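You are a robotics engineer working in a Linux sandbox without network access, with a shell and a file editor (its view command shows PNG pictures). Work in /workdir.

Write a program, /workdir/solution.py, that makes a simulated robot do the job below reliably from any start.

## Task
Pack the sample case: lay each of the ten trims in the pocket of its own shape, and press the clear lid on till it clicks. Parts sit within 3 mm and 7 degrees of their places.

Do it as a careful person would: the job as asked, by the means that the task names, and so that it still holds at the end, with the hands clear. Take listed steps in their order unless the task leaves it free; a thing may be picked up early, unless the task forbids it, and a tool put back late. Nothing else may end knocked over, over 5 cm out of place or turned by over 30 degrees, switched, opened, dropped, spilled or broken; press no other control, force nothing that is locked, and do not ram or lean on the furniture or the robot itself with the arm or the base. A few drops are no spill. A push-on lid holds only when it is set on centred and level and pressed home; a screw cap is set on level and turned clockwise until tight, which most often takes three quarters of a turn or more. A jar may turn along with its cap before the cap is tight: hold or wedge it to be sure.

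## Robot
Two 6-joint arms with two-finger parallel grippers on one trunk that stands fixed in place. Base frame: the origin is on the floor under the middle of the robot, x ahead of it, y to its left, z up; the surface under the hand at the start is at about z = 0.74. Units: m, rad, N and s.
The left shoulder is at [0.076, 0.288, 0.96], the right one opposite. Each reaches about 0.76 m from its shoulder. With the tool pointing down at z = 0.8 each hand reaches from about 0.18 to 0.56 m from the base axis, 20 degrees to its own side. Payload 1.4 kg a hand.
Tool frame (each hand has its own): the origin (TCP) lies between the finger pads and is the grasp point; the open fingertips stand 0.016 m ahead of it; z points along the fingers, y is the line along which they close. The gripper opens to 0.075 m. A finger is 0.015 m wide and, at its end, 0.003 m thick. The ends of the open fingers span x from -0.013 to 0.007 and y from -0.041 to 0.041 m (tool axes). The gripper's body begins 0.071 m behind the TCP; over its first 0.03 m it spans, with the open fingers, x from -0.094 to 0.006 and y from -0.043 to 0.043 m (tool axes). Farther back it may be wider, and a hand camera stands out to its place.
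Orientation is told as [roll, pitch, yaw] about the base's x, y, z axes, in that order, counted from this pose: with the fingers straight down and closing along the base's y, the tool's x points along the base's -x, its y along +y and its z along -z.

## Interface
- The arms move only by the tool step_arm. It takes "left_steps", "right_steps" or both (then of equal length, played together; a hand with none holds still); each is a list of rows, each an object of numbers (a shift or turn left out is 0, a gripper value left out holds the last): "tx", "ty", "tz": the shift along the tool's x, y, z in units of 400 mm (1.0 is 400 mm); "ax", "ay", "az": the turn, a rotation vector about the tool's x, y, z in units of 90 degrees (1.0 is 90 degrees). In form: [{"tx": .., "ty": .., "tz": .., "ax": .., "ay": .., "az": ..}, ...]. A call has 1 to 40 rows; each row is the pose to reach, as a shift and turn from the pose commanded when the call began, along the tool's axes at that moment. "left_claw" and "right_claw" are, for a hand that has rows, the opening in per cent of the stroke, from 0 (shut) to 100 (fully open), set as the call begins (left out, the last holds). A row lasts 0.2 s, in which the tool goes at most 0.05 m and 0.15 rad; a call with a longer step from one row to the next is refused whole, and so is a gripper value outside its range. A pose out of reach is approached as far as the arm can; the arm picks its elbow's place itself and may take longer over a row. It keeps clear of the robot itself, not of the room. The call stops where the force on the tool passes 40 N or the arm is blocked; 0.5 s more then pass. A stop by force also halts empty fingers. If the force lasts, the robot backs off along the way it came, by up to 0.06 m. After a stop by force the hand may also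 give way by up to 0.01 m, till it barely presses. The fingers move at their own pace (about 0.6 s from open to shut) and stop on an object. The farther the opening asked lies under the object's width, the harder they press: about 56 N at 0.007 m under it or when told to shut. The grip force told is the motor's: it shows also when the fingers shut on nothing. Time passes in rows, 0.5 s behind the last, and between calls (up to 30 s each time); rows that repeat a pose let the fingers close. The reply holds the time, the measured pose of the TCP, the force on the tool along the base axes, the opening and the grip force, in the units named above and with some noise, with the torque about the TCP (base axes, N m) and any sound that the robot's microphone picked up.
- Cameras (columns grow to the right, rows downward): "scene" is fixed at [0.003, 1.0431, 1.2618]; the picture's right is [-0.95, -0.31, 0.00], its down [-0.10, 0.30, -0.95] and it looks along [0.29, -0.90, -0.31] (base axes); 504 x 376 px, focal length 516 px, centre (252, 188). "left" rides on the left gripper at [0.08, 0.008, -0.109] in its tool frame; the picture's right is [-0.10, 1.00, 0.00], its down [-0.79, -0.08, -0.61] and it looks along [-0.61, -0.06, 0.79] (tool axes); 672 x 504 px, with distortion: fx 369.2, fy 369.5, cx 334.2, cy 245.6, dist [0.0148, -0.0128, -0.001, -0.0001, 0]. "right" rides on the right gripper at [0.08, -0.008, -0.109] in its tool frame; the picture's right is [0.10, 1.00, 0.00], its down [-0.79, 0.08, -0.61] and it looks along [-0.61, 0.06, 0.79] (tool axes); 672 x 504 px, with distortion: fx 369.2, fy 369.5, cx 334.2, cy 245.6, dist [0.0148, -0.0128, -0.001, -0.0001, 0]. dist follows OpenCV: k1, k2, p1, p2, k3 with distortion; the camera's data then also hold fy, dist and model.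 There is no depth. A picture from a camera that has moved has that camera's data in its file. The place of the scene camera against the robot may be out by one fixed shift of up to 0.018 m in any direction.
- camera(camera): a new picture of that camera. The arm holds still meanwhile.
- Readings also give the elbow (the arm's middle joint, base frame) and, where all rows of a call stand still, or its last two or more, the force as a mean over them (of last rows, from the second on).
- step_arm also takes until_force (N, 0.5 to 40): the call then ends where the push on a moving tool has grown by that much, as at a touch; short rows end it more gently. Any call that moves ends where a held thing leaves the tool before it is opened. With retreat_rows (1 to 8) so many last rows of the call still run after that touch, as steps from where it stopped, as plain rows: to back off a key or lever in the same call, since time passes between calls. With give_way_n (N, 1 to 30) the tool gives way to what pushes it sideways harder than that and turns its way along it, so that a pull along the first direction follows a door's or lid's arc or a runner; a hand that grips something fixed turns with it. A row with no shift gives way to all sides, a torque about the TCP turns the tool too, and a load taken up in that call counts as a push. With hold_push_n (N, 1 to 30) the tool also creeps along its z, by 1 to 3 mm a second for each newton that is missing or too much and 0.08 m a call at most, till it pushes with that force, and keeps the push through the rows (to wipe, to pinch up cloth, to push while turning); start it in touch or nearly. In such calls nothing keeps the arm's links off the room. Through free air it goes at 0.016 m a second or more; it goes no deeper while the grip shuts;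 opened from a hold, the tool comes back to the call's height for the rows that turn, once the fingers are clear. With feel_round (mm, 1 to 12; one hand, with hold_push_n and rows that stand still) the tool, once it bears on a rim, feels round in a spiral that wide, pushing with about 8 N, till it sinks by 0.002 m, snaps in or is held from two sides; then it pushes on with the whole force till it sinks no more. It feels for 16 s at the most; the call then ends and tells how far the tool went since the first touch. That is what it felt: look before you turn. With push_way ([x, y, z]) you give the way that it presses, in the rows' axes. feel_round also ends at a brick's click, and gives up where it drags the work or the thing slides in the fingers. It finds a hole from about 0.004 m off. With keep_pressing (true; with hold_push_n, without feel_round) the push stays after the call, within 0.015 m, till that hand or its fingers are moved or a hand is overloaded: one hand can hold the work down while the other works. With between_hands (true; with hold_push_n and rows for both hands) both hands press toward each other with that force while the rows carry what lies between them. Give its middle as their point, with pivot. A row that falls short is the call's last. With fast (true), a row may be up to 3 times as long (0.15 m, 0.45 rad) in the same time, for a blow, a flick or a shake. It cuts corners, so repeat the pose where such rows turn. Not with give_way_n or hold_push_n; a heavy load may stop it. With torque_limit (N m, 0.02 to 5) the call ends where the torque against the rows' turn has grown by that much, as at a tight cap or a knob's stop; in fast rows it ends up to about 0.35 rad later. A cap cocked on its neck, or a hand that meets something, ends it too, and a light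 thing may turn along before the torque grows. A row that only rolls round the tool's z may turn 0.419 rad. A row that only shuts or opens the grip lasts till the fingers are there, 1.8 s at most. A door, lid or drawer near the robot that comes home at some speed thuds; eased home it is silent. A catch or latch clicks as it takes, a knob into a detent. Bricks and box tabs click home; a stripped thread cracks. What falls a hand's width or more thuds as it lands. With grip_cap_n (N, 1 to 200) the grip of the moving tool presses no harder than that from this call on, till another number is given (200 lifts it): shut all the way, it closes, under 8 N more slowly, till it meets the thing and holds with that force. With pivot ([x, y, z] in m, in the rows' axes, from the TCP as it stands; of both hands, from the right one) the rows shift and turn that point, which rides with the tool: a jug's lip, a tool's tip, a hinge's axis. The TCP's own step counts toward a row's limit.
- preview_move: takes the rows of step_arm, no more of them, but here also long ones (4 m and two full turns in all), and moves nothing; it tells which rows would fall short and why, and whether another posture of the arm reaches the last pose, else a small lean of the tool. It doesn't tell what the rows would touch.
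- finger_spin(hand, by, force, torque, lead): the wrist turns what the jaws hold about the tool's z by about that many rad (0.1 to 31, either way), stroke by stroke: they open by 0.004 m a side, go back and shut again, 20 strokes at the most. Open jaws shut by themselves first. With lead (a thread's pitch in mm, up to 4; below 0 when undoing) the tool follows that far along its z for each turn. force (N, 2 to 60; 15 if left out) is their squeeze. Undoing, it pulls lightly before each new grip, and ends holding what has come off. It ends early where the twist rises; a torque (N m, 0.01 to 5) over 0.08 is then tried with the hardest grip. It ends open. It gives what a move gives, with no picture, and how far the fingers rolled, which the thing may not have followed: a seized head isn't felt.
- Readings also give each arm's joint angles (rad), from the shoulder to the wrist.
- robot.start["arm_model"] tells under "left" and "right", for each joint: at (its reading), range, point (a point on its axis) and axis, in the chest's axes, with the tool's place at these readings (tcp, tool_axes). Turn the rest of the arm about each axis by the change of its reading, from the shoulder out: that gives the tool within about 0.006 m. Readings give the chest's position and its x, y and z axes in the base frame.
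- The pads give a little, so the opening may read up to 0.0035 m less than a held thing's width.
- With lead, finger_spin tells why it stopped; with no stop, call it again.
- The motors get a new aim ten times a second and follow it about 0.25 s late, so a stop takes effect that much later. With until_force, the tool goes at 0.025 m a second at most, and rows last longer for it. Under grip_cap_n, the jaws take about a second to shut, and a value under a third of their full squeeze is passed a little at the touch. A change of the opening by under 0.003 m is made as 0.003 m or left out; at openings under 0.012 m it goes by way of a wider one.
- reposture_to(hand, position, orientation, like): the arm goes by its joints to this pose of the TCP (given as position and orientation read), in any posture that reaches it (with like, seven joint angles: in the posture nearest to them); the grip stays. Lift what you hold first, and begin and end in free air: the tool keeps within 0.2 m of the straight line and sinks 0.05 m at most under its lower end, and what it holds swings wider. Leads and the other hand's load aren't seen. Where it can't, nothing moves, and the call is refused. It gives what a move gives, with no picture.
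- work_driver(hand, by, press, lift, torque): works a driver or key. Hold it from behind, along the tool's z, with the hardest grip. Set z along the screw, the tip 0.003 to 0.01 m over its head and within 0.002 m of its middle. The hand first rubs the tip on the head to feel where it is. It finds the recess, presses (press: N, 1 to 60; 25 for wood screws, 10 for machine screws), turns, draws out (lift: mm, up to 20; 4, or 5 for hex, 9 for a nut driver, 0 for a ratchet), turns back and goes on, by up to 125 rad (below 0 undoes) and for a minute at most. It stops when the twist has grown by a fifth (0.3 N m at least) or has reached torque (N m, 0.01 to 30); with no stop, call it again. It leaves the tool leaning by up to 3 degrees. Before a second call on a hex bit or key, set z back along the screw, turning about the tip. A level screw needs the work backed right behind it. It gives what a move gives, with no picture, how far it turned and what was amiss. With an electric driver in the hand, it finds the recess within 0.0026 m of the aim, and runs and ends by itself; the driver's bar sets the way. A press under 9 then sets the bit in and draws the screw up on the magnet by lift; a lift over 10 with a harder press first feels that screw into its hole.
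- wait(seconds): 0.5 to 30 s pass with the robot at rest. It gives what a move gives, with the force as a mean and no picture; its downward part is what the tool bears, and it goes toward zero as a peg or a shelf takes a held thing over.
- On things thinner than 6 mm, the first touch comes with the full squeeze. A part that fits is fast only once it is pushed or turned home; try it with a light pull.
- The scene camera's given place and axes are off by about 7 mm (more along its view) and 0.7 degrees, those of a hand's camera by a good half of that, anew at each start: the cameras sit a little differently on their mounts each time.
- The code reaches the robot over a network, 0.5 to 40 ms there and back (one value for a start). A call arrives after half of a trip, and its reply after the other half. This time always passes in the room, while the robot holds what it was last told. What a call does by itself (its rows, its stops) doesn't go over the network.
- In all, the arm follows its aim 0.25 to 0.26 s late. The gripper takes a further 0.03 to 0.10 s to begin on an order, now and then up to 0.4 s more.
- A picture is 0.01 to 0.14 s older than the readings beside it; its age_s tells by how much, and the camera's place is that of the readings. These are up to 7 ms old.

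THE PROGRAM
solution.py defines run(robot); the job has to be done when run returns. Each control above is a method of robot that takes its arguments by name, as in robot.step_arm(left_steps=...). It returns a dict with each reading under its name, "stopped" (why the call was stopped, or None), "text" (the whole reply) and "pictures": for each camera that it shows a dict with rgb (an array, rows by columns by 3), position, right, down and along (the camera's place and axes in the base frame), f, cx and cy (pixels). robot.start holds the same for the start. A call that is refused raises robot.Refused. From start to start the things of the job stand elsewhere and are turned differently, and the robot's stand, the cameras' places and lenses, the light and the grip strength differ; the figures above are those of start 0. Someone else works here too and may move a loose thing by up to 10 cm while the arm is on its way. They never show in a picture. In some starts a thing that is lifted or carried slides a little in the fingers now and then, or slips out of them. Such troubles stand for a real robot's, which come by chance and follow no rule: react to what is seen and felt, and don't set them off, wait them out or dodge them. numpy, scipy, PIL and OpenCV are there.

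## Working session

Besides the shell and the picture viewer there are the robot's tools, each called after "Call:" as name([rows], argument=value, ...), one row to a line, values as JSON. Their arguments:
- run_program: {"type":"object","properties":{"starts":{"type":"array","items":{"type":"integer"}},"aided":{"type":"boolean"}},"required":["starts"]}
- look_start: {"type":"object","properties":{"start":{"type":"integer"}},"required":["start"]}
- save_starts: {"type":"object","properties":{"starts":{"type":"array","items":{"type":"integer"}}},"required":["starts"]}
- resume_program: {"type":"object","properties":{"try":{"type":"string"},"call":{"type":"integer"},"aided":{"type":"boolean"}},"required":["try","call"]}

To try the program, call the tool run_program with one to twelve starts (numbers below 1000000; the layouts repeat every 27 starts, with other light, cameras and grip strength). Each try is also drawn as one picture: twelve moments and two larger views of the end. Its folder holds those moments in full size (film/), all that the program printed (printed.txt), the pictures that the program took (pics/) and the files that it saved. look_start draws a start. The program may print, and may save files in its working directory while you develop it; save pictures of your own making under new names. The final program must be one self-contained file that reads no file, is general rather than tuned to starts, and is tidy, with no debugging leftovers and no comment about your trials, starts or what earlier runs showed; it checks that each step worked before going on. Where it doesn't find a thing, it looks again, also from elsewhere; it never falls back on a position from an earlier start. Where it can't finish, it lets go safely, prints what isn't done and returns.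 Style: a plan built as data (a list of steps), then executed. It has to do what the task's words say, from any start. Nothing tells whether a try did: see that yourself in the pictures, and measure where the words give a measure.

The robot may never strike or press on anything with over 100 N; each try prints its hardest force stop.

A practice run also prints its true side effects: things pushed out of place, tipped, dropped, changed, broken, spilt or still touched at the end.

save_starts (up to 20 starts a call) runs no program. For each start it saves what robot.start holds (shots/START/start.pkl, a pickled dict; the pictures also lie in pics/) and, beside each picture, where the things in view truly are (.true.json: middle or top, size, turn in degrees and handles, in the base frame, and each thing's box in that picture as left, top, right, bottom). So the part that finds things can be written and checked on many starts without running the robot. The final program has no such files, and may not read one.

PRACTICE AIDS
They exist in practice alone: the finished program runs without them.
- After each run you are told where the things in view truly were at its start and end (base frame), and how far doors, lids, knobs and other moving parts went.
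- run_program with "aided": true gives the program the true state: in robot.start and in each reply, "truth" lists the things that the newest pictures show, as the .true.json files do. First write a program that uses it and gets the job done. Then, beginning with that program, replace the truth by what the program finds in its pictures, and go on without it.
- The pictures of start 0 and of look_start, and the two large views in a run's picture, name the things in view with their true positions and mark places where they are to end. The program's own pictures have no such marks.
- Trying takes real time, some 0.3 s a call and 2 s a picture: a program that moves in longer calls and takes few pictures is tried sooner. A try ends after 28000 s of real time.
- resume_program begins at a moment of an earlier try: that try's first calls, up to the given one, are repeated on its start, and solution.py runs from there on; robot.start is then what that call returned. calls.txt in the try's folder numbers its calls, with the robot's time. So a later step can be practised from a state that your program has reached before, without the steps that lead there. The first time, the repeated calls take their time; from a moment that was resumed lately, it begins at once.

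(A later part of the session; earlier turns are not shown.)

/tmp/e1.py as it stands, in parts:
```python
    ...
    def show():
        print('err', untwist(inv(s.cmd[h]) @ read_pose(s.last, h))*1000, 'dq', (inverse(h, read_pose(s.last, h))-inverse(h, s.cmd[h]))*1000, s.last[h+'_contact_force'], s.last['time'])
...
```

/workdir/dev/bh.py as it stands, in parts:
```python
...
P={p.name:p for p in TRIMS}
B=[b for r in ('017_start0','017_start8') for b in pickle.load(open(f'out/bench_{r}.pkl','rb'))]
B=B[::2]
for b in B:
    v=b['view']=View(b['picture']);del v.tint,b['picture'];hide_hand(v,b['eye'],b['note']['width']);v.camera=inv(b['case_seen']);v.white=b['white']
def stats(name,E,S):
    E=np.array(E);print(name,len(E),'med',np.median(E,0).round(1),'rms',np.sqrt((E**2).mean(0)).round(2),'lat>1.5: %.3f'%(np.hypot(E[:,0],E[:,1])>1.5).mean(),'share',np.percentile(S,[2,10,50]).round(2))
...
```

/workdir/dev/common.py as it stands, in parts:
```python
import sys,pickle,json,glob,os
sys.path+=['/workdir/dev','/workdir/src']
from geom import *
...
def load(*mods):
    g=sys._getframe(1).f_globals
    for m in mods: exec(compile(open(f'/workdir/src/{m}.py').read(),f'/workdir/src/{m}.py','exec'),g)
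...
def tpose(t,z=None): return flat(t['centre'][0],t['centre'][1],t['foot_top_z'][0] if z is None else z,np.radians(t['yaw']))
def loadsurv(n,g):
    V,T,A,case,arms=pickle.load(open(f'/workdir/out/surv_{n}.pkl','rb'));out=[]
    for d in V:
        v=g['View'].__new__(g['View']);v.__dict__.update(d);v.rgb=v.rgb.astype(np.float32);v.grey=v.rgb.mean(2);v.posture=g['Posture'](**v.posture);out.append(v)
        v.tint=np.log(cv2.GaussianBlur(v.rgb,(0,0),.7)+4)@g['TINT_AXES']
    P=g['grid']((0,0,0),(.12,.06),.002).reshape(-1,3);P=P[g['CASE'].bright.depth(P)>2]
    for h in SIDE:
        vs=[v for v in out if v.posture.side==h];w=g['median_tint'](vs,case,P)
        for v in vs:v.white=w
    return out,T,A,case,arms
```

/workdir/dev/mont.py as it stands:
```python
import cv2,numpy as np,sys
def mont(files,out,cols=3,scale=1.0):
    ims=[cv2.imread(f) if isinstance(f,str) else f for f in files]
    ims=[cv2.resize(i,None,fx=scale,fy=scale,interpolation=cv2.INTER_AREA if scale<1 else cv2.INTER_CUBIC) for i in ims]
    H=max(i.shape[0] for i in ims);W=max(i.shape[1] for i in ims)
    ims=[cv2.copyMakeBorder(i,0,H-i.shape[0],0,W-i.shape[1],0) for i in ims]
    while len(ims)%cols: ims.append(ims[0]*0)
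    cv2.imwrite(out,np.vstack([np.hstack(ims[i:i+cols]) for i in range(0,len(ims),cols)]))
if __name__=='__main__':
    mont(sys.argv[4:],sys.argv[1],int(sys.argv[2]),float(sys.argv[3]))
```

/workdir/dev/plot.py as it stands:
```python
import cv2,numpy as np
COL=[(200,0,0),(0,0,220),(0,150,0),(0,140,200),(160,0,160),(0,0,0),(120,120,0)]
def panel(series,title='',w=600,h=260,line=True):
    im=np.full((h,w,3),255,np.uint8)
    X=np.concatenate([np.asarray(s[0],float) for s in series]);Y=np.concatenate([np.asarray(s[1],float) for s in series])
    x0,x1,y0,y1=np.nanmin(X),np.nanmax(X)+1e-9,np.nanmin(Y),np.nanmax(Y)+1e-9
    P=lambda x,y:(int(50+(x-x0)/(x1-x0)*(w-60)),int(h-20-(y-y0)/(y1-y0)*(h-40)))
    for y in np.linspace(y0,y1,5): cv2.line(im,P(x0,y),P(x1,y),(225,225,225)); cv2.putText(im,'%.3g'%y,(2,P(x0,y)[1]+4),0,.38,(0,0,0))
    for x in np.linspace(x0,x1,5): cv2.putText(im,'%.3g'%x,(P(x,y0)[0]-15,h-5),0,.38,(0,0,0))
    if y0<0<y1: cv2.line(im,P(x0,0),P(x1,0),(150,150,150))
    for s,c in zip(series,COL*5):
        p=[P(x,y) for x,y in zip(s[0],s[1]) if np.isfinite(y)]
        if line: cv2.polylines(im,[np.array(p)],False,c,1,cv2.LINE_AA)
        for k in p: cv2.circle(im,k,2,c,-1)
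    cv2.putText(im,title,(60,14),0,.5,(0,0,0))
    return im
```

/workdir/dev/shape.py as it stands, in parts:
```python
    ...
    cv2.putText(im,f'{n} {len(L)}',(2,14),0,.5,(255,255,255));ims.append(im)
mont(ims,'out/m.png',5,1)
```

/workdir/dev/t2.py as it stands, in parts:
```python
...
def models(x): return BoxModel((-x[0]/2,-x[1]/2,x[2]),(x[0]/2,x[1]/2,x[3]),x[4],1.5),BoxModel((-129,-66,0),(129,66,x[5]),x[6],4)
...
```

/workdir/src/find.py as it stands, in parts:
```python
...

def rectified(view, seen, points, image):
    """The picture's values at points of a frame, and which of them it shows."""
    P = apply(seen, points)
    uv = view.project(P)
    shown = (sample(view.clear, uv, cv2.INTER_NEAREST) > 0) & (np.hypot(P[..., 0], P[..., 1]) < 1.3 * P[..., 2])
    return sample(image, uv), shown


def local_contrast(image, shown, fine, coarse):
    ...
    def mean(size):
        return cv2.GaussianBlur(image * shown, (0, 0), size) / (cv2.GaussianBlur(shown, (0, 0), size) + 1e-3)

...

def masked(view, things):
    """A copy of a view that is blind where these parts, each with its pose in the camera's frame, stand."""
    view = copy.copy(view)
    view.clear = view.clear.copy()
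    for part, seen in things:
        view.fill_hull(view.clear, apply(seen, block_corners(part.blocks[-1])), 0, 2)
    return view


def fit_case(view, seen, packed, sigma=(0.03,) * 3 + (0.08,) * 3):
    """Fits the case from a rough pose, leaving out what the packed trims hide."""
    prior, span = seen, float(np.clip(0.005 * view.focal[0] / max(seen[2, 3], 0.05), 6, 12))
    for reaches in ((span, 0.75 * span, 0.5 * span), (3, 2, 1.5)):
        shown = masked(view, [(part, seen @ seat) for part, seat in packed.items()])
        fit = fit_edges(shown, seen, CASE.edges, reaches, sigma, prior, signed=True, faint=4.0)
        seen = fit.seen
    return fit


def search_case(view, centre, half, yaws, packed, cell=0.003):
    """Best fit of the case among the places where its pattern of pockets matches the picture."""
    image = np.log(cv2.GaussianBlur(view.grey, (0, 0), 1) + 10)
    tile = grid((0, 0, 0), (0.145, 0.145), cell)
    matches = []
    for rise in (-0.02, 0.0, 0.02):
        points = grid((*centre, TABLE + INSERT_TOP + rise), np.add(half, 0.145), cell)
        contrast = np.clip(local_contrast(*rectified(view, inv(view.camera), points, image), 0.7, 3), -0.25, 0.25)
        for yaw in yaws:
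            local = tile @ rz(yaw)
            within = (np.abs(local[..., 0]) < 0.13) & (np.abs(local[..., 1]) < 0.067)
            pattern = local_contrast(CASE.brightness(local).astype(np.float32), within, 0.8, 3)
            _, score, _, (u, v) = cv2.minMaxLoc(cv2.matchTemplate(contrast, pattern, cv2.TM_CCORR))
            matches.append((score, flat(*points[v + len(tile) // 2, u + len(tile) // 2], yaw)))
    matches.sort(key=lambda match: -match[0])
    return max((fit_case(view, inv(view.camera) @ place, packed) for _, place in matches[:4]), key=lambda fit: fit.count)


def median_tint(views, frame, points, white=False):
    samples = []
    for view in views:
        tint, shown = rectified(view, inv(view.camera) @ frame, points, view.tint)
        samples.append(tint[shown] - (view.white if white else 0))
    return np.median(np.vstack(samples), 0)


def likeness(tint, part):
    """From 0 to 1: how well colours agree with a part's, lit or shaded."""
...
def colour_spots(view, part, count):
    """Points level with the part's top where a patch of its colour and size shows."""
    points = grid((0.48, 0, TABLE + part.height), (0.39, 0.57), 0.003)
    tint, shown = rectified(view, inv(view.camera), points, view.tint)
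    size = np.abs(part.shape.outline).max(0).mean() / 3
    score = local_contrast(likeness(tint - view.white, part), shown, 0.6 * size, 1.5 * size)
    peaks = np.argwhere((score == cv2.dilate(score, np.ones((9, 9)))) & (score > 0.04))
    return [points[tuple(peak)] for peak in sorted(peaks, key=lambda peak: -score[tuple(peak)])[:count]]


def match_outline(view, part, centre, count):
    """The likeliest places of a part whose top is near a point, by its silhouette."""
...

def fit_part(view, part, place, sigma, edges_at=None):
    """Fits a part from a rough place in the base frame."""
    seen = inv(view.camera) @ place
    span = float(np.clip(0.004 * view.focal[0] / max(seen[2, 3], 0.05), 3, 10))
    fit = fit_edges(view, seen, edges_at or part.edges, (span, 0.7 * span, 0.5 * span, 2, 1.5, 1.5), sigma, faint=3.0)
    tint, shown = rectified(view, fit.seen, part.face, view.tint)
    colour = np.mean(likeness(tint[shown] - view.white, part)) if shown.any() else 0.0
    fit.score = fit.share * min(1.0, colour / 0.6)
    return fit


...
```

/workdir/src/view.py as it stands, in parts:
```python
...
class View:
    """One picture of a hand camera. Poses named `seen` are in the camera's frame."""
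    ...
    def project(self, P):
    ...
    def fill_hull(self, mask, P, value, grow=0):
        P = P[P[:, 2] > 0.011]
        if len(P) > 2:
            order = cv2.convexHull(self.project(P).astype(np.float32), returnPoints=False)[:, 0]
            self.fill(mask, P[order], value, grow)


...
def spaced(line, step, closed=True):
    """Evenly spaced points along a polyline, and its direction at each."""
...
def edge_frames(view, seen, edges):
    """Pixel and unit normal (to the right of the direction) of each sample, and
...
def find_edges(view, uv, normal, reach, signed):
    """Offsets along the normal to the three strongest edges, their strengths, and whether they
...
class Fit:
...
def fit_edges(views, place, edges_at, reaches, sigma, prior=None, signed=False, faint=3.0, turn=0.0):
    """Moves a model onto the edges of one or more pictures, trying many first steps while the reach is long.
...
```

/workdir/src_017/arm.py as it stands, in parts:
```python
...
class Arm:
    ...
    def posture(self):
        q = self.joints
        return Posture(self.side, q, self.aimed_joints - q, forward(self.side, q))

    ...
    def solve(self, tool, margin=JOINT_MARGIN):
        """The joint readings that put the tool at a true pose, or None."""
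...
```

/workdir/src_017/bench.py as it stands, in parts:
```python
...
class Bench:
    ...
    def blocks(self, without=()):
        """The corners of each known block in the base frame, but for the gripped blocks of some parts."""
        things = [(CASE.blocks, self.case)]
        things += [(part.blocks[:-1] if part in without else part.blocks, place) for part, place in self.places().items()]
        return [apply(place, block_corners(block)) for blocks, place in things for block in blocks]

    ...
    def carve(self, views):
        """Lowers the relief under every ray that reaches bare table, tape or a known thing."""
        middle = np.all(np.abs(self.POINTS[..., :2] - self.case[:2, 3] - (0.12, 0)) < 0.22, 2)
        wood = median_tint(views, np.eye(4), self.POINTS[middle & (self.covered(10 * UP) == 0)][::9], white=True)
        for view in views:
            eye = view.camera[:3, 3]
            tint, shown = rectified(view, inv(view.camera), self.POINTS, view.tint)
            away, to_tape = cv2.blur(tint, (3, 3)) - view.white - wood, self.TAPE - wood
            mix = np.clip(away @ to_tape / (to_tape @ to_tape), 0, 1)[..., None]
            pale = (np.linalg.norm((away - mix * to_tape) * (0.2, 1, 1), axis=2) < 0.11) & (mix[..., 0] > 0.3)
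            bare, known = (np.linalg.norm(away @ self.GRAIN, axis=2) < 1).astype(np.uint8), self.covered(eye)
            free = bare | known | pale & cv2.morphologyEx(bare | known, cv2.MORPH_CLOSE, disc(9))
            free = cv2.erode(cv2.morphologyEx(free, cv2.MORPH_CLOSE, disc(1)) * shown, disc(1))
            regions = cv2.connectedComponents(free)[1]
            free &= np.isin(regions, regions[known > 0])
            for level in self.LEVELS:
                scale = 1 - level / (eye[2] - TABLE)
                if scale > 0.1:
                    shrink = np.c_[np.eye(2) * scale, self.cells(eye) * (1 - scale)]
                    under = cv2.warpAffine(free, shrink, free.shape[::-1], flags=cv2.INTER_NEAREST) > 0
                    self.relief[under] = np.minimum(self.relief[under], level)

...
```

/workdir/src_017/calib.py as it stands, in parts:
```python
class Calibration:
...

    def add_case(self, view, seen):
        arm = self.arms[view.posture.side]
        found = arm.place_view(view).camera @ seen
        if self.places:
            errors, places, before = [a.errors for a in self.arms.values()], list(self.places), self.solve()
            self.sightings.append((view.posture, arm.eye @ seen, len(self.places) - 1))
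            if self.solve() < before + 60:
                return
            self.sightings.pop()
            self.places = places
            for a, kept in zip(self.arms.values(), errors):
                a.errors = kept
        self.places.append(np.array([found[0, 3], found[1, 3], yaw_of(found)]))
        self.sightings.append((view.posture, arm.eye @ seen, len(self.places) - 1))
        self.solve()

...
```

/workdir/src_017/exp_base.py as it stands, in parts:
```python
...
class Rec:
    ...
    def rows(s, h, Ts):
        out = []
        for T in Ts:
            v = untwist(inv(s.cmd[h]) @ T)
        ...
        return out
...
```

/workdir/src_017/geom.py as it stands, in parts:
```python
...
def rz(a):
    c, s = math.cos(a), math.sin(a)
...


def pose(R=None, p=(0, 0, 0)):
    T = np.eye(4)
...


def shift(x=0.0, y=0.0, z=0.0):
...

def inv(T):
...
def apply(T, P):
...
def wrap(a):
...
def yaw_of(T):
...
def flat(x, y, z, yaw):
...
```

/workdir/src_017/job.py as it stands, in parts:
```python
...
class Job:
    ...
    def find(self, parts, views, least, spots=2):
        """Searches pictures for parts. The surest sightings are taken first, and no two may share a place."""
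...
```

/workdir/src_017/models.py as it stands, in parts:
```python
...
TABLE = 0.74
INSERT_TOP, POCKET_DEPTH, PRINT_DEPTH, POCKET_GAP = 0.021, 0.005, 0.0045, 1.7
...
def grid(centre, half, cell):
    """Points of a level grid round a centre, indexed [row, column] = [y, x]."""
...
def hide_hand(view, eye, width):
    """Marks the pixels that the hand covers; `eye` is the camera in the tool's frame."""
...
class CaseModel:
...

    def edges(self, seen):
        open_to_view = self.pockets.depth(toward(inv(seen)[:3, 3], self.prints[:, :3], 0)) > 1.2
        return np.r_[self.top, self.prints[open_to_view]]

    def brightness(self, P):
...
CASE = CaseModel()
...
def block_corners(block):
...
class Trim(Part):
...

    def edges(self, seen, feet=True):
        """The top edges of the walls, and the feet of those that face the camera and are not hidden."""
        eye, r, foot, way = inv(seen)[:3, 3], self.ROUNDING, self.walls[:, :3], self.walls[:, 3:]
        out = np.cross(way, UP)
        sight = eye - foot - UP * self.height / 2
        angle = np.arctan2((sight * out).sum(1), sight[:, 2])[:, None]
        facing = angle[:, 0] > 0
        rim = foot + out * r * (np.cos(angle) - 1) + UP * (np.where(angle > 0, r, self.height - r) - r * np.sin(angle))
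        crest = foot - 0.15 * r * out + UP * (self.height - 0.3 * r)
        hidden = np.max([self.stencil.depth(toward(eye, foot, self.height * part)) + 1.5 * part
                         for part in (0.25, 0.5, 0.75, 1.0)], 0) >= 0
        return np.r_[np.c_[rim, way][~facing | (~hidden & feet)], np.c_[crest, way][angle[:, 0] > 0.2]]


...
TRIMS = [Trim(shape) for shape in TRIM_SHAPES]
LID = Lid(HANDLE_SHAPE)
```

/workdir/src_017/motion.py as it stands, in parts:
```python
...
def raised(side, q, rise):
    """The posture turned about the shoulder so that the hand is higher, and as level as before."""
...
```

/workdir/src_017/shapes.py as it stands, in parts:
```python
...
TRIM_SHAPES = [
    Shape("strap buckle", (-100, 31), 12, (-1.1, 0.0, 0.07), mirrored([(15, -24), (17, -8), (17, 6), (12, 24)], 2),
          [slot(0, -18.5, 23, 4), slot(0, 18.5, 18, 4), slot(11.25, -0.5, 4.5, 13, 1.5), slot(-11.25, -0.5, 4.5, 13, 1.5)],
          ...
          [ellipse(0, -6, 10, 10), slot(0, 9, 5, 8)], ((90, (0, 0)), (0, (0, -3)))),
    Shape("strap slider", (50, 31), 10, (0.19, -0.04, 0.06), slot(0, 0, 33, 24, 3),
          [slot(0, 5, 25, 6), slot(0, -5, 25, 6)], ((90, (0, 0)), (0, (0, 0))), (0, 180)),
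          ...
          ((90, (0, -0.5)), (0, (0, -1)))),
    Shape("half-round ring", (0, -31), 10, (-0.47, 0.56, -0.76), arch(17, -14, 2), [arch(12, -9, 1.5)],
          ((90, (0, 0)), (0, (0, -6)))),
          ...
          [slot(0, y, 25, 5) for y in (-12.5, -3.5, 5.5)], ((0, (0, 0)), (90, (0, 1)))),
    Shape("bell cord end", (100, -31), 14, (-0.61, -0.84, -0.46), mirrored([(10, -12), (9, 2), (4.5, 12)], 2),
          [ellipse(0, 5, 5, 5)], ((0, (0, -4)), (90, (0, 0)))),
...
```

```bash
cd /workdir
python - <<'EOF'
s=open('src/find.py').read()
i=s.index('def masked');j=s.index('def median_tint')
s=s[:i]+'''def masked(view, things):
    """A copy of a view that is blind where these parts, each with its place, stand."""
    view = copy.copy(view)
    view.clear = view.clear.copy()
    for part, place in things:
        view.fill_hull(view.clear, apply(inv(view.camera) @ place, block_corners(part.blocks[-1])), 0, 2)
    return view


def reaches(view, place, span):
    """How far to look for edges, in pixels and round by round, for a thing that may be off by a span."""
    first = float(np.clip(span * view.focal[0] / max((inv(view.camera) @ place)[2, 3], 0.05), 4, 16))
    return first, 0.5 * first, 2, 1.5


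def fit_case(view, place, packed, sigma=(0.03,) * 3 + (0.08,) * 3):
    """Fits the case from a rough place, leaving out what the packed trims hide."""
    fit = Fit(place)
    for rounds in np.split(np.array(reaches(view, place, 0.007)), 2):
        shown = masked(view, [(part, fit.place @ seat) for part, seat in packed.items()])
        fit = fit_edges([shown], fit.place, CASE.edges, rounds, sigma, place, signed=True, faint=4.0)
    return fit


def search_case(view, centre, half, packed, cell=0.003):
    """Best fit of the case among the places where its pattern of pockets matches the picture."""
    image = np.log(cv2.GaussianBlur(view.grey, (0, 0), 1) + 10)
    tile = grid((0, 0, 0), (0.145, 0.145), cell)
    matches = []
    for rise in (-0.02, 0.0, 0.02):
        points = grid((*centre, TABLE + INSERT_TOP + rise), np.add(half, 0.145), cell)
        contrast = np.clip(local_contrast(*rectified(view, points, image), 0.7, 3), -0.25, 0.25)
        for yaw in np.radians(np.arange(0, 360, 6)):
            local = tile @ rz(yaw)
            within = (np.abs(local[..., 0]) < 0.13) & (np.abs(local[..., 1]) < 0.067)
            pattern = local_contrast(CASE.brightness(local).astype(np.float32), within, 0.8, 3)
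            _, score, _, (u, v) = cv2.minMaxLoc(cv2.matchTemplate(contrast, pattern, cv2.TM_CCORR))
            matches.append((score, flat(*points[v + len(tile) // 2, u + len(tile) // 2], yaw)))
    matches.sort(key=lambda match: -match[0])
    places = [place for _, place in matches[:3]]
    places.append(places[0] @ pose(rz(math.pi)))
    return max((fit_case(view, place, packed) for place in places), key=lambda fit: fit.count)


'''+s[j:]
s=s.replace('''def rectified(view, seen, points, image):
    """The picture's values at points of a frame, and which of them it shows."""
    P = apply(seen, points)
''','''def rectified(view, points, image):
    """The picture's values at some points, and which of them it shows."""
    P = apply(inv(view.camera), points)
''')
s=s.replace('''def median_tint(views, frame, points, white=False):''','''def median_tint(views, points, white=False):''').replace("rectified(view, inv(view.camera) @ frame, points, view.tint)","rectified(view, points, view.tint)").replace("rectified(view, inv(view.camera), points, view.tint)","rectified(view, points, view.tint)")
i=s.index('def fit_part')
s=s[:i]+'''def fit_part(views, part, place, sigma, span=0.004, feet=True, turn=0.0):
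    """Fits a part from a rough place to one or more pictures."""
    edges_at = functools.partial(part.edges, feet=feet)
    fit = fit_edges(views, place, edges_at, reaches(views[0], place, span), sigma, turn=turn)
    tint, shown = rectified(views[0], apply(fit.place, part.face), views[0].tint)
    colour = np.mean(likeness(tint[shown] - views[0].white, part)) if shown.any() else 0.0
    fit.score = fit.share * min(1.0, colour / 0.6)
    return fit


def in_view(view, part, place):
    """The share of a part's top that a picture would show."""
    return rectified(view, apply(place, part.face), view.clear)[1].mean()


def search_part(view, part, top, sigma):
    """The best fit of a part whose top is near a point."""
    return max((fit_part([view], part, place, sigma) for place in match_outline(view, part, top, 3)),
               key=lambda fit: fit.score)
'''
open('src/find.py','w').write(s)
s=open('src/models.py').read()
s=s.replace('''    def edges(self, seen):
        eye = inv(seen)[:3, 3]
        rays =''','''    def edges(self, seen, feet=True):
        eye = inv(seen)[:3, 3]
        rays =''')
open('src/models.py','w').write(s)
s=open('src/bench.py').read()
s=s.replace("median_tint(views, np.eye(4), self","median_tint(views, self").replace("rectified(view, inv(view.camera), self.POINTS, view.tint)","rectified(view, self.POINTS, view.tint)")
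open('src/bench.py','w').write(s)
s=open('src/calib.py').read()
s=s.replace('''    def add_case(self, view, seen):
        arm = self.arms[view.posture.side]
''','''    def add_case(self, view, place):
        arm, seen = self.arms[view.posture.side], inv(view.camera) @ place
''')
open('src/calib.py','w').write(s)
s=open('dev/common.py').read()
s=s.replace("g['median_tint'](vs,case,P)","g['median_tint'](vs,apply(case,P))")
open('dev/common.py','w').write(s)
EOF
cat dev/t4.py; cat dev/t5.py; ls out/*.pkl; cat dev/lay.py
```

```text
from common import *
load('shapes','view','models','find','arm','calib')
R=[]
for n in [int(a) for a in sys.argv[1:]]:
    V,T,A,case,arms=loadsurv('010_start%d'%n,globals());T['lid']=T['sample case lid'];t0=time.time()
    for part in TRIMS+[LID]:
        P=A@tpose(T[part.name]);rows=[]
        for i,v in enumerate(V):
            if i%13>7: continue
            for c in colour_spots(v,part,2):
                fs=[fit_part(v,part,p,(.004,.004,.002,.01,.01,.15)) for p in match_outline(v,part,c,2)]
                f=max(fs,key=lambda f:f.count);W=v.camera@f.seen
                d=np.linalg.norm((W-P)[:2,3]);dy=min(abs(wrap(yaw_of(W)-yaw_of(P)-np.radians(t))) for t in part.shape.turns)
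                rows.append((d,np.degrees(dy),f.share,f.cover,f.colour,np.linalg.norm(f.seen[:3,3]),i,W[0,3],W[1,3],f.count))
        R.append((n,part.name,np.array(rows)))
    print(n,time.time()-t0)
pickle.dump(R,open('out/t4_%s.pkl'%sys.argv[1],'wb'))
from common import *
R=pickle.load(open('out/t4_0.pkl','rb'))+pickle.load(open('out/t4_16.pkl','rb'))
import collections
by=collections.defaultdict(list)
for n,name,r in R:
    q=r[:,2]*np.minimum(1,r[:,3]/(.6 if name=='lid' else .9))*np.minimum(1,r[:,4]/.6)
    good=r[:,0]<.008
    b=np.argmax(np.where(good,q,-1));w=np.argmax(np.where(good,-1,q))
    by[name].append('%d:%.2f(%d,%.0f°,c%.1f)/%.2f'%(n,q[b] if good.any() else -1,(good&(q>.6)).sum(),r[b,1],r[b,4],q[w] if (~good).any() else 0))
for k,v in by.items(): print(k[:10].ljust(10),' '.join(v))
out/ba.pkl
out/ba2.pkl
out/ba3.pkl
out/bench_017_start0.pkl
out/bench_017_start8.pkl
out/bev.pkl
out/body.pkl
out/boot.pkl
out/cal.pkl
out/far.pkl
out/layouts.pkl
out/rims.pkl
out/surv_010_start0.pkl
out/surv_010_start11.pkl
out/surv_010_start16.pkl
out/surv_010_start22.pkl
out/surv_010_start24.pkl
out/surv_010_start4.pkl
out/surv_010_start6.pkl
out/surv_010_start7.pkl
out/t4_0.pkl
out/t4_16.pkl
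from common import *
load('shapes','view','models','find','arm','calib','bench','plan')
L=pickle.load(open('/workdir/out/layouts.pkl','rb'))
def fake_arms(rng):
    arms=[]
    for s in SIDE:
        a=Arm.__new__(Arm);a.side=s;e=ERROR_MEAN.copy();e[3:6]=rng.normal(0,1,3)*(.04,.02,.04);e[9]=.255*e[3];a.errors=e;arms.append(a)
    return arms
def bench_of(n):
    T=L[n];b=Bench();b.relief[:]=0;b.relief[b.POINTS[...,0]<.15]=.06
    b.case=tpose(T['sample case'],.761)
    for p in TRIMS+[LID]: b.loose[p]=tpose(T['sample case lid' if p is LID else p.name])
    names={p.name for p in TRIMS}|{'sample case','sample case lid'}
    for k,t in T.items():
        if k not in names:
            c=apply(tpose(t),box(np.array(t['size'])*-500,np.array(t['size'])*500))
            cv2.fillConvexPoly(b.relief,cv2.convexHull(np.round(b.cells(c)).astype(np.int32)),t['foot_top_z'][1]-.74+.005)
    b.corners=b.blocks()
    return b
def rad(P): return min(np.hypot(P[0,3]-.06,P[1,3]-y) for y in (.3,-.3))
if __name__=='__main__':
  for n in [int(a) for a in sys.argv[1:]]:
    b=bench_of(n);arms=fake_arms(np.random.default_rng(n));t0=time.time();out=''
    todo=sorted(TRIMS,key=lambda p:rad(b.loose[p]))+[LID];fails=[]
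    for p in todo:
        s=''
        for k in range(3):
            m=Planner(b,arms,p).next_move(b.loose[p])
            if not m: s+='X';b2=copy.copy(b);b2.loose={p:b.loose[p]};fails.append((p.name,float(round(rad(b.loose[p]),3)),bool(Planner(b,arms,p).takes(b.loose[p])),bool(Planner(b2,arms,p).takes(b.loose[p]))));break
            s+='%s%d'%(m.hold.arm.side[0],round(np.degrees(m.hold.lean)))
            if m.seat is not None: del b.loose[p];b.packed[p]=m.seat;break
            b.loose[p]=m.place
        out+=s+' '
    print(n,out,fails,'%.0fs'%(time.time()-t0),flush=True)
```

```bash
cd /workdir; cat > dev/t4.py <<'EOF'
from common import *
load('geom','shapes','view','models','find','arm','calib')
R=[]
for n in [int(a) for a in sys.argv[1:]]:
    V,T,A,case,arms=loadsurv('010_start%d'%n,globals());T['lid']=T['sample case lid'];t0=time.time()
    for part in TRIMS+[LID]:
        P=A@tpose(T[part.name]);rows=[]
        for i,v in enumerate(V):
            for c in colour_spots(v,part,2):
                f=search_part(v,part,c,(0.004, 0.004, 0.0015, 0.01, 0.01, 0.15));W=f.place
                d=np.linalg.norm((W-P)[:2,3]);dy=min(abs(wrap(yaw_of(W)-yaw_of(P)-np.radians(t))) for t in part.shape.turns)
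                rows.append((d,np.degrees(dy),f.share,f.cover,f.score,np.linalg.norm((v.camera-W)[:3,3]),i,W[0,3],W[1,3],f.count))
        R.append((n,part.name,np.array(rows)))
    print(n,time.time()-t0);del V
pickle.dump(R,open('out/t4_%s.pkl'%sys.argv[1],'wb'))
EOF
cat > dev/t5.py <<'EOF'
from common import *
R=pickle.load(open('out/t4_0.pkl','rb'))+pickle.load(open('out/t4_16.pkl','rb'))
import collections
by=collections.defaultdict(list)
for n,name,r in R:
    q=r[:,4]*np.minimum(1,r[:,3]/(.5 if name=='lid' else .85));k=q-.3*r[:,5]
    good=(r[:,0]<.008)&(r[:,1]<12)
    b=np.argmax(np.where(good,k,-1));w=np.argmax(np.where(good,-1,k))
    by[name].append('%d:%.2f(%d)/%.2f%s@%.2f'%(n,q[b] if good.any() else -1,(good&(q>.7)).sum(),q[w],'f' if r[w,0]<.008 else '',r[w,5]))
for k,v in by.items(): print(k[:8].ljust(8),' '.join(v))
EOF
export OMP_NUM_THREADS=1; python dev/t4.py 0 6 7 11 & python dev/t4.py 16 4 22 24; wait; python dev/t5.py
```

```text
16 38.641669273376465
4 40.12156677246094
22 37.66578769683838
24 33.627843618392944
0 40.706411838531494
6 41.637171030044556
7 33.228859186172485
11 34.98872494697571
strap bu 0:0.99(11)/0.62@0.29 6:1.00(11)/0.68@0.29 7:0.99(11)/0.42@0.32 11:0.97(10)/0.86@0.32 16:0.95(6)/0.36@0.49 4:0.99(6)/0.72@0.28 22:0.96(10)/0.31@0.43 24:1.00(8)/0.52@0.25
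round ri 0:1.00(12)/0.11@0.45 6:0.98(9)/0.16@0.45 7:0.96(8)/0.09@0.39 11:0.99(9)/0.16@0.52 16:1.00(6)/0.16@0.53 4:0.99(8)/0.20@0.53 22:0.97(11)/0.07@0.35 24:0.98(9)/0.23@0.57
wedge co 0:0.98(8)/0.41@0.40 6:0.99(8)/0.49@0.33 7:0.97(9)/0.32@0.40 11:1.00(8)/0.45@0.41 16:1.00(10)/0.48@0.44 4:0.99(18)/0.51@0.49 22:0.99(7)/0.41@0.41 24:0.99(12)/0.63@0.56
strap sl 0:0.98(5)/0.56@0.44 6:0.99(6)/0.88@0.43 7:0.96(8)/0.76@0.52 11:0.99(10)/0.56@0.70 16:0.96(4)/0.59@0.67 4:1.00(8)/0.61@0.68 22:0.91(5)/0.67@0.62 24:0.92(6)/0.59@0.47
triangle 0:0.98(7)/0.72@0.78 6:0.99(9)/0.99f@0.49 7:0.98(5)/0.99f@0.42 11:0.98(7)/0.99f@0.39 16:0.92(3)/0.58f@0.36 4:0.99(11)/0.96f@0.43 22:0.99(6)/0.99f@0.47 24:0.99(9)/0.72@0.73
oval cor 0:0.99(10)/0.55@0.40 6:1.00(11)/0.58@0.55 7:0.99(6)/0.64f@0.62 11:1.00(9)/0.47@0.32 16:0.99(16)/0.51@0.61 4:0.99(7)/0.56@0.61 22:1.00(7)/0.62@0.50 24:0.97(9)/0.64@0.69
strap ho 0:0.97(6)/0.38@0.50 6:0.98(9)/0.09f@0.32 7:0.99(16)/0.16f@0.71 11:0.99(10)/0.27@0.47 16:0.98(8)/0.13@0.50 4:0.99(7)/0.34f@0.37 22:0.96(7)/0.29@0.47 24:0.99(9)/0.15@0.66
half-rou 0:0.97(9)/0.52f@0.34 6:-1.00(0)/0.56@0.57 7:0.99(17)/0.44f@0.48 11:0.99(8)/0.42@0.42 16:0.96(14)/0.52f@0.41 4:1.00(13)/0.50@0.59 22:0.98(6)/0.67f@0.49 24:0.98(7)/0.52@0.59
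ladder l 0:0.96(7)/0.52@0.46 6:0.99(9)/0.51@0.34 7:1.00(8)/0.38@0.38 11:1.00(8)/0.54@0.46 16:0.99(10)/0.57f@0.61 4:1.00(11)/0.69@0.49 22:0.98(9)/0.45@0.48 24:0.99(13)/0.44@0.42
bell cor 0:1.00(9)/0.66@0.32 6:0.99(13)/0.60@0.32 7:1.00(7)/0.59@0.56 11:0.99(5)/0.62f@0.63 16:0.84(8)/0.68f@0.52 4:1.00(16)/0.77@0.66 22:1.00(6)/0.52@0.31 24:1.00(9)/0.81@0.55
lid      0:0.97(14)/0.37@0.32 6:1.00(16)/0.53@0.30 7:0.95(2)/0.27@0.29 11:0.96(10)/0.50@0.42 16:0.99(16)/0.62@0.34 4:0.97(18)/0.29@0.30 22:0.99(17)/0.51@0.33 24:0.95(5)/0.56@0.55
```

```bash
cd /workdir; cat > /tmp/a.py <<'EOF'
import sys; sys.path.append('/workdir/dev')
from common import *
load('geom','shapes','view','models','find','arm','calib')
R=pickle.load(open('out/t4_0.pkl','rb'))+pickle.load(open('out/t4_16.pkl','rb'));ims=[]
for n,name in [(11,'strap buckle'),(6,'strap slider'),(7,'strap slider'),(24,'bell cord end'),(4,'strap buckle'),(6,'half-round ring')]:
    r=[x[2] for x in R if x[0]==n and x[1]==name][0];V,T,A,case,arms=loadsurv('010_start%d'%n,globals())
    q=r[:,4]*np.minimum(1,r[:,3]/.85)-.3*r[:,5];w=np.argmax(np.where(r[:,0]<.008,-1,q));rows=[(V[int(r[w,6])],np.array([r[w,7],r[w,8],.75]))]
    if 'half' in name:
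        P=(A@tpose(T[name]))[:3,3];print(P,T[name]);rows=[(v,P) for v in V if rectified(v,P[None],v.clear)[1][0]][:5]
    for v,P in rows:
        u=v.project(apply(inv(v.camera),P[None]))[0];M=np.array([[3,0,-(u[0]-50)*3],[0,3,-(u[1]-50)*3]])
        im=cv2.warpAffine(v.rgb[...,::-1].astype(np.uint8),M,(300,300),flags=cv2.INTER_CUBIC);cv2.putText(im,f'{n} {name}',(2,14),0,.5,(255,255,255));ims.append(im)
    del V
mont(ims,'out/m.png',5,.8)
EOF
python /tmp/a.py
```

```text
[ 0.608 -0.009  0.74 ] {'name': 'half-round ring', 'centre': [0.618, -0.006, 0.745], 'size': [0.034, 0.028, 0.01], 'yaw': -31.0, 'tilt': 0, 'foot_top_z': [0.74, 0.75]}
```

View /workdir/out/m.png

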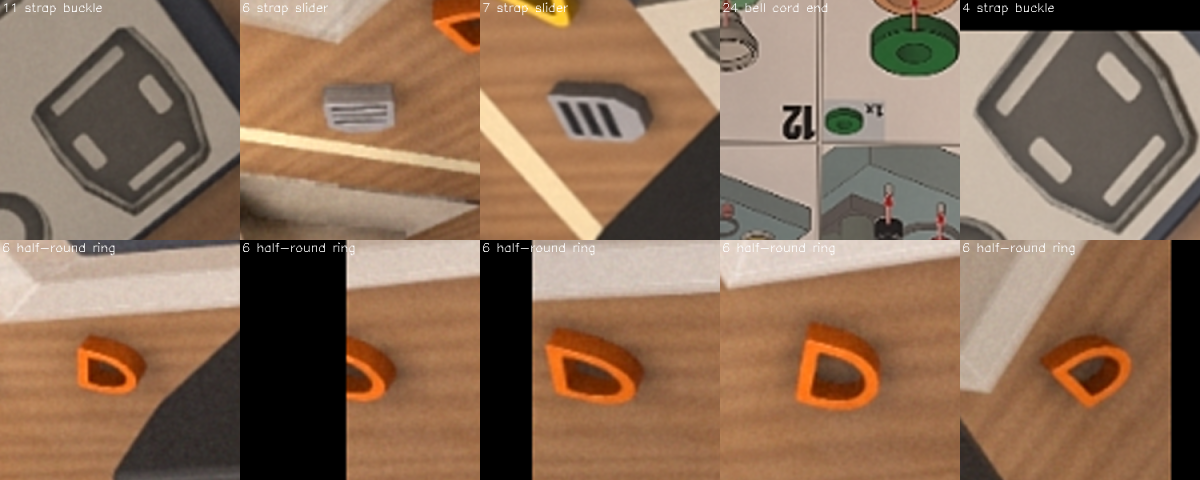

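```bash
cd /workdir; cat > dev/tints.py <<'EOF'
from common import *
load('geom','shapes','view','models','find','arm','calib')
D={};W=[]
for n in (0,6,7,11,16,4,22,24):
    V,T,A,case,arms=loadsurv('010_start%d'%n,globals())
    wood=median_tint(V,grid((.45,0,.74),(.15,.25),.01).reshape(-1,3),True);W.append(wood)
    for part in TRIMS:
        P=A@tpose(T[part.name])
        for v in V:
            if in_view(v,part,P)>.95 and np.linalg.norm((v.camera-P)[:3,3])<.45:
                f=fit_part([v],part,P,(.004,.004,.0015,.01,.01,.05),.006)
                if f.share>.8:
                    t=rectified(v,apply(f.place,part.face),v.tint)[0]-v.white
                    D.setdefault(part.name,[]).append(np.r_[n,np.median(t,0),likeness(t,part).mean(),likeness(wood.astype(np.float32),part)])
    del V
pickle.dump(D,open('out/tints.pkl','wb'));print('wood',np.array(W).T)
for part in TRIMS:
    d=np.array(D[part.name]);print(part.name[:9].ljust(9),part.shape.tint,len(d),*[np.percentile(d[:,k],[2,50,98]).round(2) for k in(1,2,3,4)],'wood %.2f'%d[:,5].max())
print(np.array([d for d in D['half-round ring'] if d[0]==6]))
EOF
OMP_NUM_THREADS=1 python dev/tints.py
```

```text
wood [[-0.395 -0.226 -0.431 -0.456 -0.336 -0.422 -0.316 -0.416]
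 [ 0.08   0.198  0.218  0.114  0.051  0.09   0.087  0.207]
 [-0.029 -0.193 -0.214 -0.057 -0.037 -0.057 -0.055 -0.189]]
strap buc (-1.1, 0.0, 0.07) 40 [-1.3  -1.11 -0.79] [-0.04  0.02  0.07] [0.03 0.08 0.12] [0.6  0.8  0.87] wood 0.02
round rin (-0.47, -0.86, 0.04) 43 [-0.67 -0.41 -0.28] [-1.02 -0.84 -0.56] [0.01 0.05 0.07] [0.64 0.87 0.93] wood 0.02
wedge cor (-0.52, -0.43, 0.67) 36 [-0.66 -0.52 -0.33] [-0.48 -0.42 -0.29] [0.53 0.67 0.71] [0.66 0.88 0.95] wood 0.01
strap sli (0.19, -0.04, 0.06) 33 [-0.01  0.16  0.34] [-0.07 -0.03  0.01] [0.01 0.05 0.06] [0.56 0.91 0.97] wood 0.17
triangle  (-0.26, 0.14, -0.98) 50 [-0.48 -0.27 -0.04] [0.07 0.15 0.17] [-1.39 -1.01 -0.62] [0.52 0.91 0.97] wood 0.11
oval cord (-0.67, 1.06, -0.03) 43 [-0.81 -0.7  -0.44] [0.87 1.08 1.2 ] [-0.13 -0.05  0.04] [0.79 0.92 0.97] wood 0.06
strap hoo (-0.36, 0.39, 0.73) 33 [-0.54 -0.37 -0.12] [0.25 0.41 0.44] [0.58 0.74 0.79] [0.77 0.93 0.97] wood 0.02
half-roun (-0.47, 0.56, -0.76) 52 [-0.67 -0.47 -0.28] [0.46 0.57 0.64] [-1.07 -0.75 -0.47] [0.55 0.91 0.96] wood 0.25
ladder lo (-0.15, -0.04, 0.12) 37 [-0.39 -0.21 -0.  ] [-0.05 -0.03 -0.  ] [0.08 0.1  0.11] [0.65 0.89 0.96] wood 0.11
bell cord (-0.61, -0.84, -0.46) 55 [-0.94 -0.62 -0.27] [-0.94 -0.85 -0.59] [-0.55 -0.49 -0.31] [0.67 0.88 0.94] wood 0.02
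[[ 6.    -0.509  0.595 -0.977  0.714  0.223]
 [ 6.    -0.309  0.548 -0.636  0.885  0.223]
 [ 6.    -0.497  0.576 -0.827  0.859  0.223]
 [ 6.    -0.464  0.583 -0.958  0.746  0.223]
 [ 6.    -0.671  0.616 -1.07   0.573  0.223]
 [ 6.    -0.653  0.629 -1.109  0.548  0.223]]
```

```bash
cd /workdir; cat > dev/tri.py <<'EOF'
from common import *
load('geom','shapes','view','models','find','arm','calib')
part=[p for p in TRIMS if 'tri' in p.name][0];C=np.r_[spaced(part.shape.outline,.2)[0].mean(0)/1000,0];print(C,np.ptp(part.shape.outline,axis=0))
def misfit(v,place):
    seen=inv(v.camera)@place;uv,n,J=edge_frames(v,seen,part.edges(seen,False));o,s,vis=find_edges(v,uv,n,1.5,False)
    ok=s[:,0]>3;o=o[ok,0];J=np.c_[J[ok],np.ones(ok.sum())];w=np.minimum(1,s[ok,0]/9)
    hold=np.diag(1/np.square((.004,.004,.002,.01,.01,.1,.3)));x=np.zeros(7)
    for _ in range(6):
        k=w/(1+((o-J@x)/.4)**2);x=np.linalg.solve(J.T@(J*k[:,None])+hold,J.T@(k*o))
    return np.sum(w*np.log(1+((o-J@x)/.4)**2))/w.sum()
def test(v,P):
    out=[]
    for t in (0,119,241):
        f=fit_part([v],part,P@shift(*C)@pose(rz(np.radians(t)))@shift(*-C),(.004,.004,.0015,.01,.01,.1),.005,feet=False);out.append((misfit(v,f.place),f.share))
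    return np.array(out)
R=[]
for n in (0,6,7,11,16,4,22,24):
    V,T,A,case,arms=loadsurv('010_start%d'%n,globals());P=A@tpose(T[part.name])@shift(0,-.0016);rows=[]
    for v in V:
        d=np.linalg.norm((v.camera-P)[:3,3])
        if in_view(v,part,P)>.99 and d<.45:
            o=test(v,P)
            if o[:,1].max()>.8: rows.append(np.r_[d,o[1:,0]-o[0,0]])
    del V;print(n,*np.array(sorted(rows,key=lambda r:r[0])).round(2),'sum',np.sum(rows,0)[1:].round(2))
for r in ('017_start0','017_start8'):
    rows=[]
    for b in pickle.load(open(f'out/bench_{r}.pkl','rb')):
        if part.name in b['poses']:
            v=View(b['picture']);hide_hand(v,b['eye'],b['note']['width']);v.camera=inv(b['case_seen']);v.white=b['white'];P=b['poses'][part.name]
            if in_view(v,part,P)>.8:
                o=test(v,P);rows.append(np.r_[np.linalg.norm((v.camera-P)[:3,3]),o[1:,0]-o[0,0]])
    rows=np.array(rows)
    for lo,hi in((0,.17),(.17,.22),(.22,.3),(.3,.45)):
        x=rows[(rows[:,0]>lo)&(rows[:,0]<hi)];print(r,lo,len(x),x[:,1:].mean(0).round(2),x[:,1:].std(0).round(2),'wrong',(x[:,1:].min(1)<0).mean().round(2) if len(x) else 0)
EOF
OMP_NUM_THREADS=1 python dev/tri.py 2>&1 | grep -v Warn
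```

```text
[-0.    -0.002  0.   ] [33.667 31.132]
0 [0.32 0.32 0.43] [0.33 0.32 0.28] [0.37 0.22 0.22] [0.37 0.12 0.11] [0.42 0.15 0.19] sum [1.13 1.23]
6 [0.29 0.39 0.41] [0.31 0.19 0.28] [0.35 0.16 0.2 ] [0.35 0.17 0.2 ] [0.36 0.23 0.26] [0.43 0.13 0.17] [0.43 0.08 0.12] sum [1.35 1.64]
7 [0.32 0.24 0.33] [0.32 0.18 0.3 ] [0.35 0.25 0.25] [0.39 0.04 0.09] [0.41 0.15 0.13] sum [0.87 1.09]
11 [0.32 0.21 0.35] [0.37 0.22 0.26] [0.37 0.13 0.2 ] [0.4  0.07 0.08] [0.42 0.12 0.13] [0.43 0.09 0.13] sum [0.84 1.17]
16 [0.31 0.33 0.26] [0.32 0.3  0.26] [ 0.41  0.02 -0.02] sum [0.66 0.5 ]
4 [0.29 0.14 0.18] [0.29 0.19 0.19] [0.3  0.3  0.39] [0.35 0.28 0.44] [0.36 0.26 0.42] [0.36 0.22 0.21] [0.39 0.19 0.2 ] [0.43 0.15 0.17] [0.44 0.14 0.15] [0.44 0.15 0.14] sum [2.01 2.49]
22 [0.29 0.23 0.28] [0.31 0.16 0.23] [0.33 0.21 0.21] [0.36 0.2  0.25] [0.36 0.11 0.14] [0.41 0.16 0.17] sum [1.07 1.29]
24 [0.3  0.34 0.37] [0.32 0.17 0.24] [0.32 0.33 0.42] [0.34 0.23 0.15] [0.34 0.28 0.25] [0.35 0.24 0.23] [0.35 0.2  0.18] [0.41 0.12 0.1 ] sum [1.9  1.95]
017_start0 0 9 [0.36 0.37] [0.15 0.11] wrong 0.0
017_start0 0.17 16 [0.4  0.47] [0.06 0.09] wrong 0.0
017_start0 0.22 12 [0.16 0.18] [0.14 0.15] wrong 0.25
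017_start0 0.3 2 [0.2  0.14] [0.12 0.07] wrong 0.0
017_start8 0 30 [0.31 0.3 ] [0.19 0.18] wrong 0.0
017_start8 0.17 50 [0.32 0.36] [0.12 0.13] wrong 0.0
017_start8 0.22 31 [0.23 0.24] [0.12 0.15] wrong 0.03
017_start8 0.3 5 [0.07 0.1 ] [0.01 0.01] wrong 0.0
```

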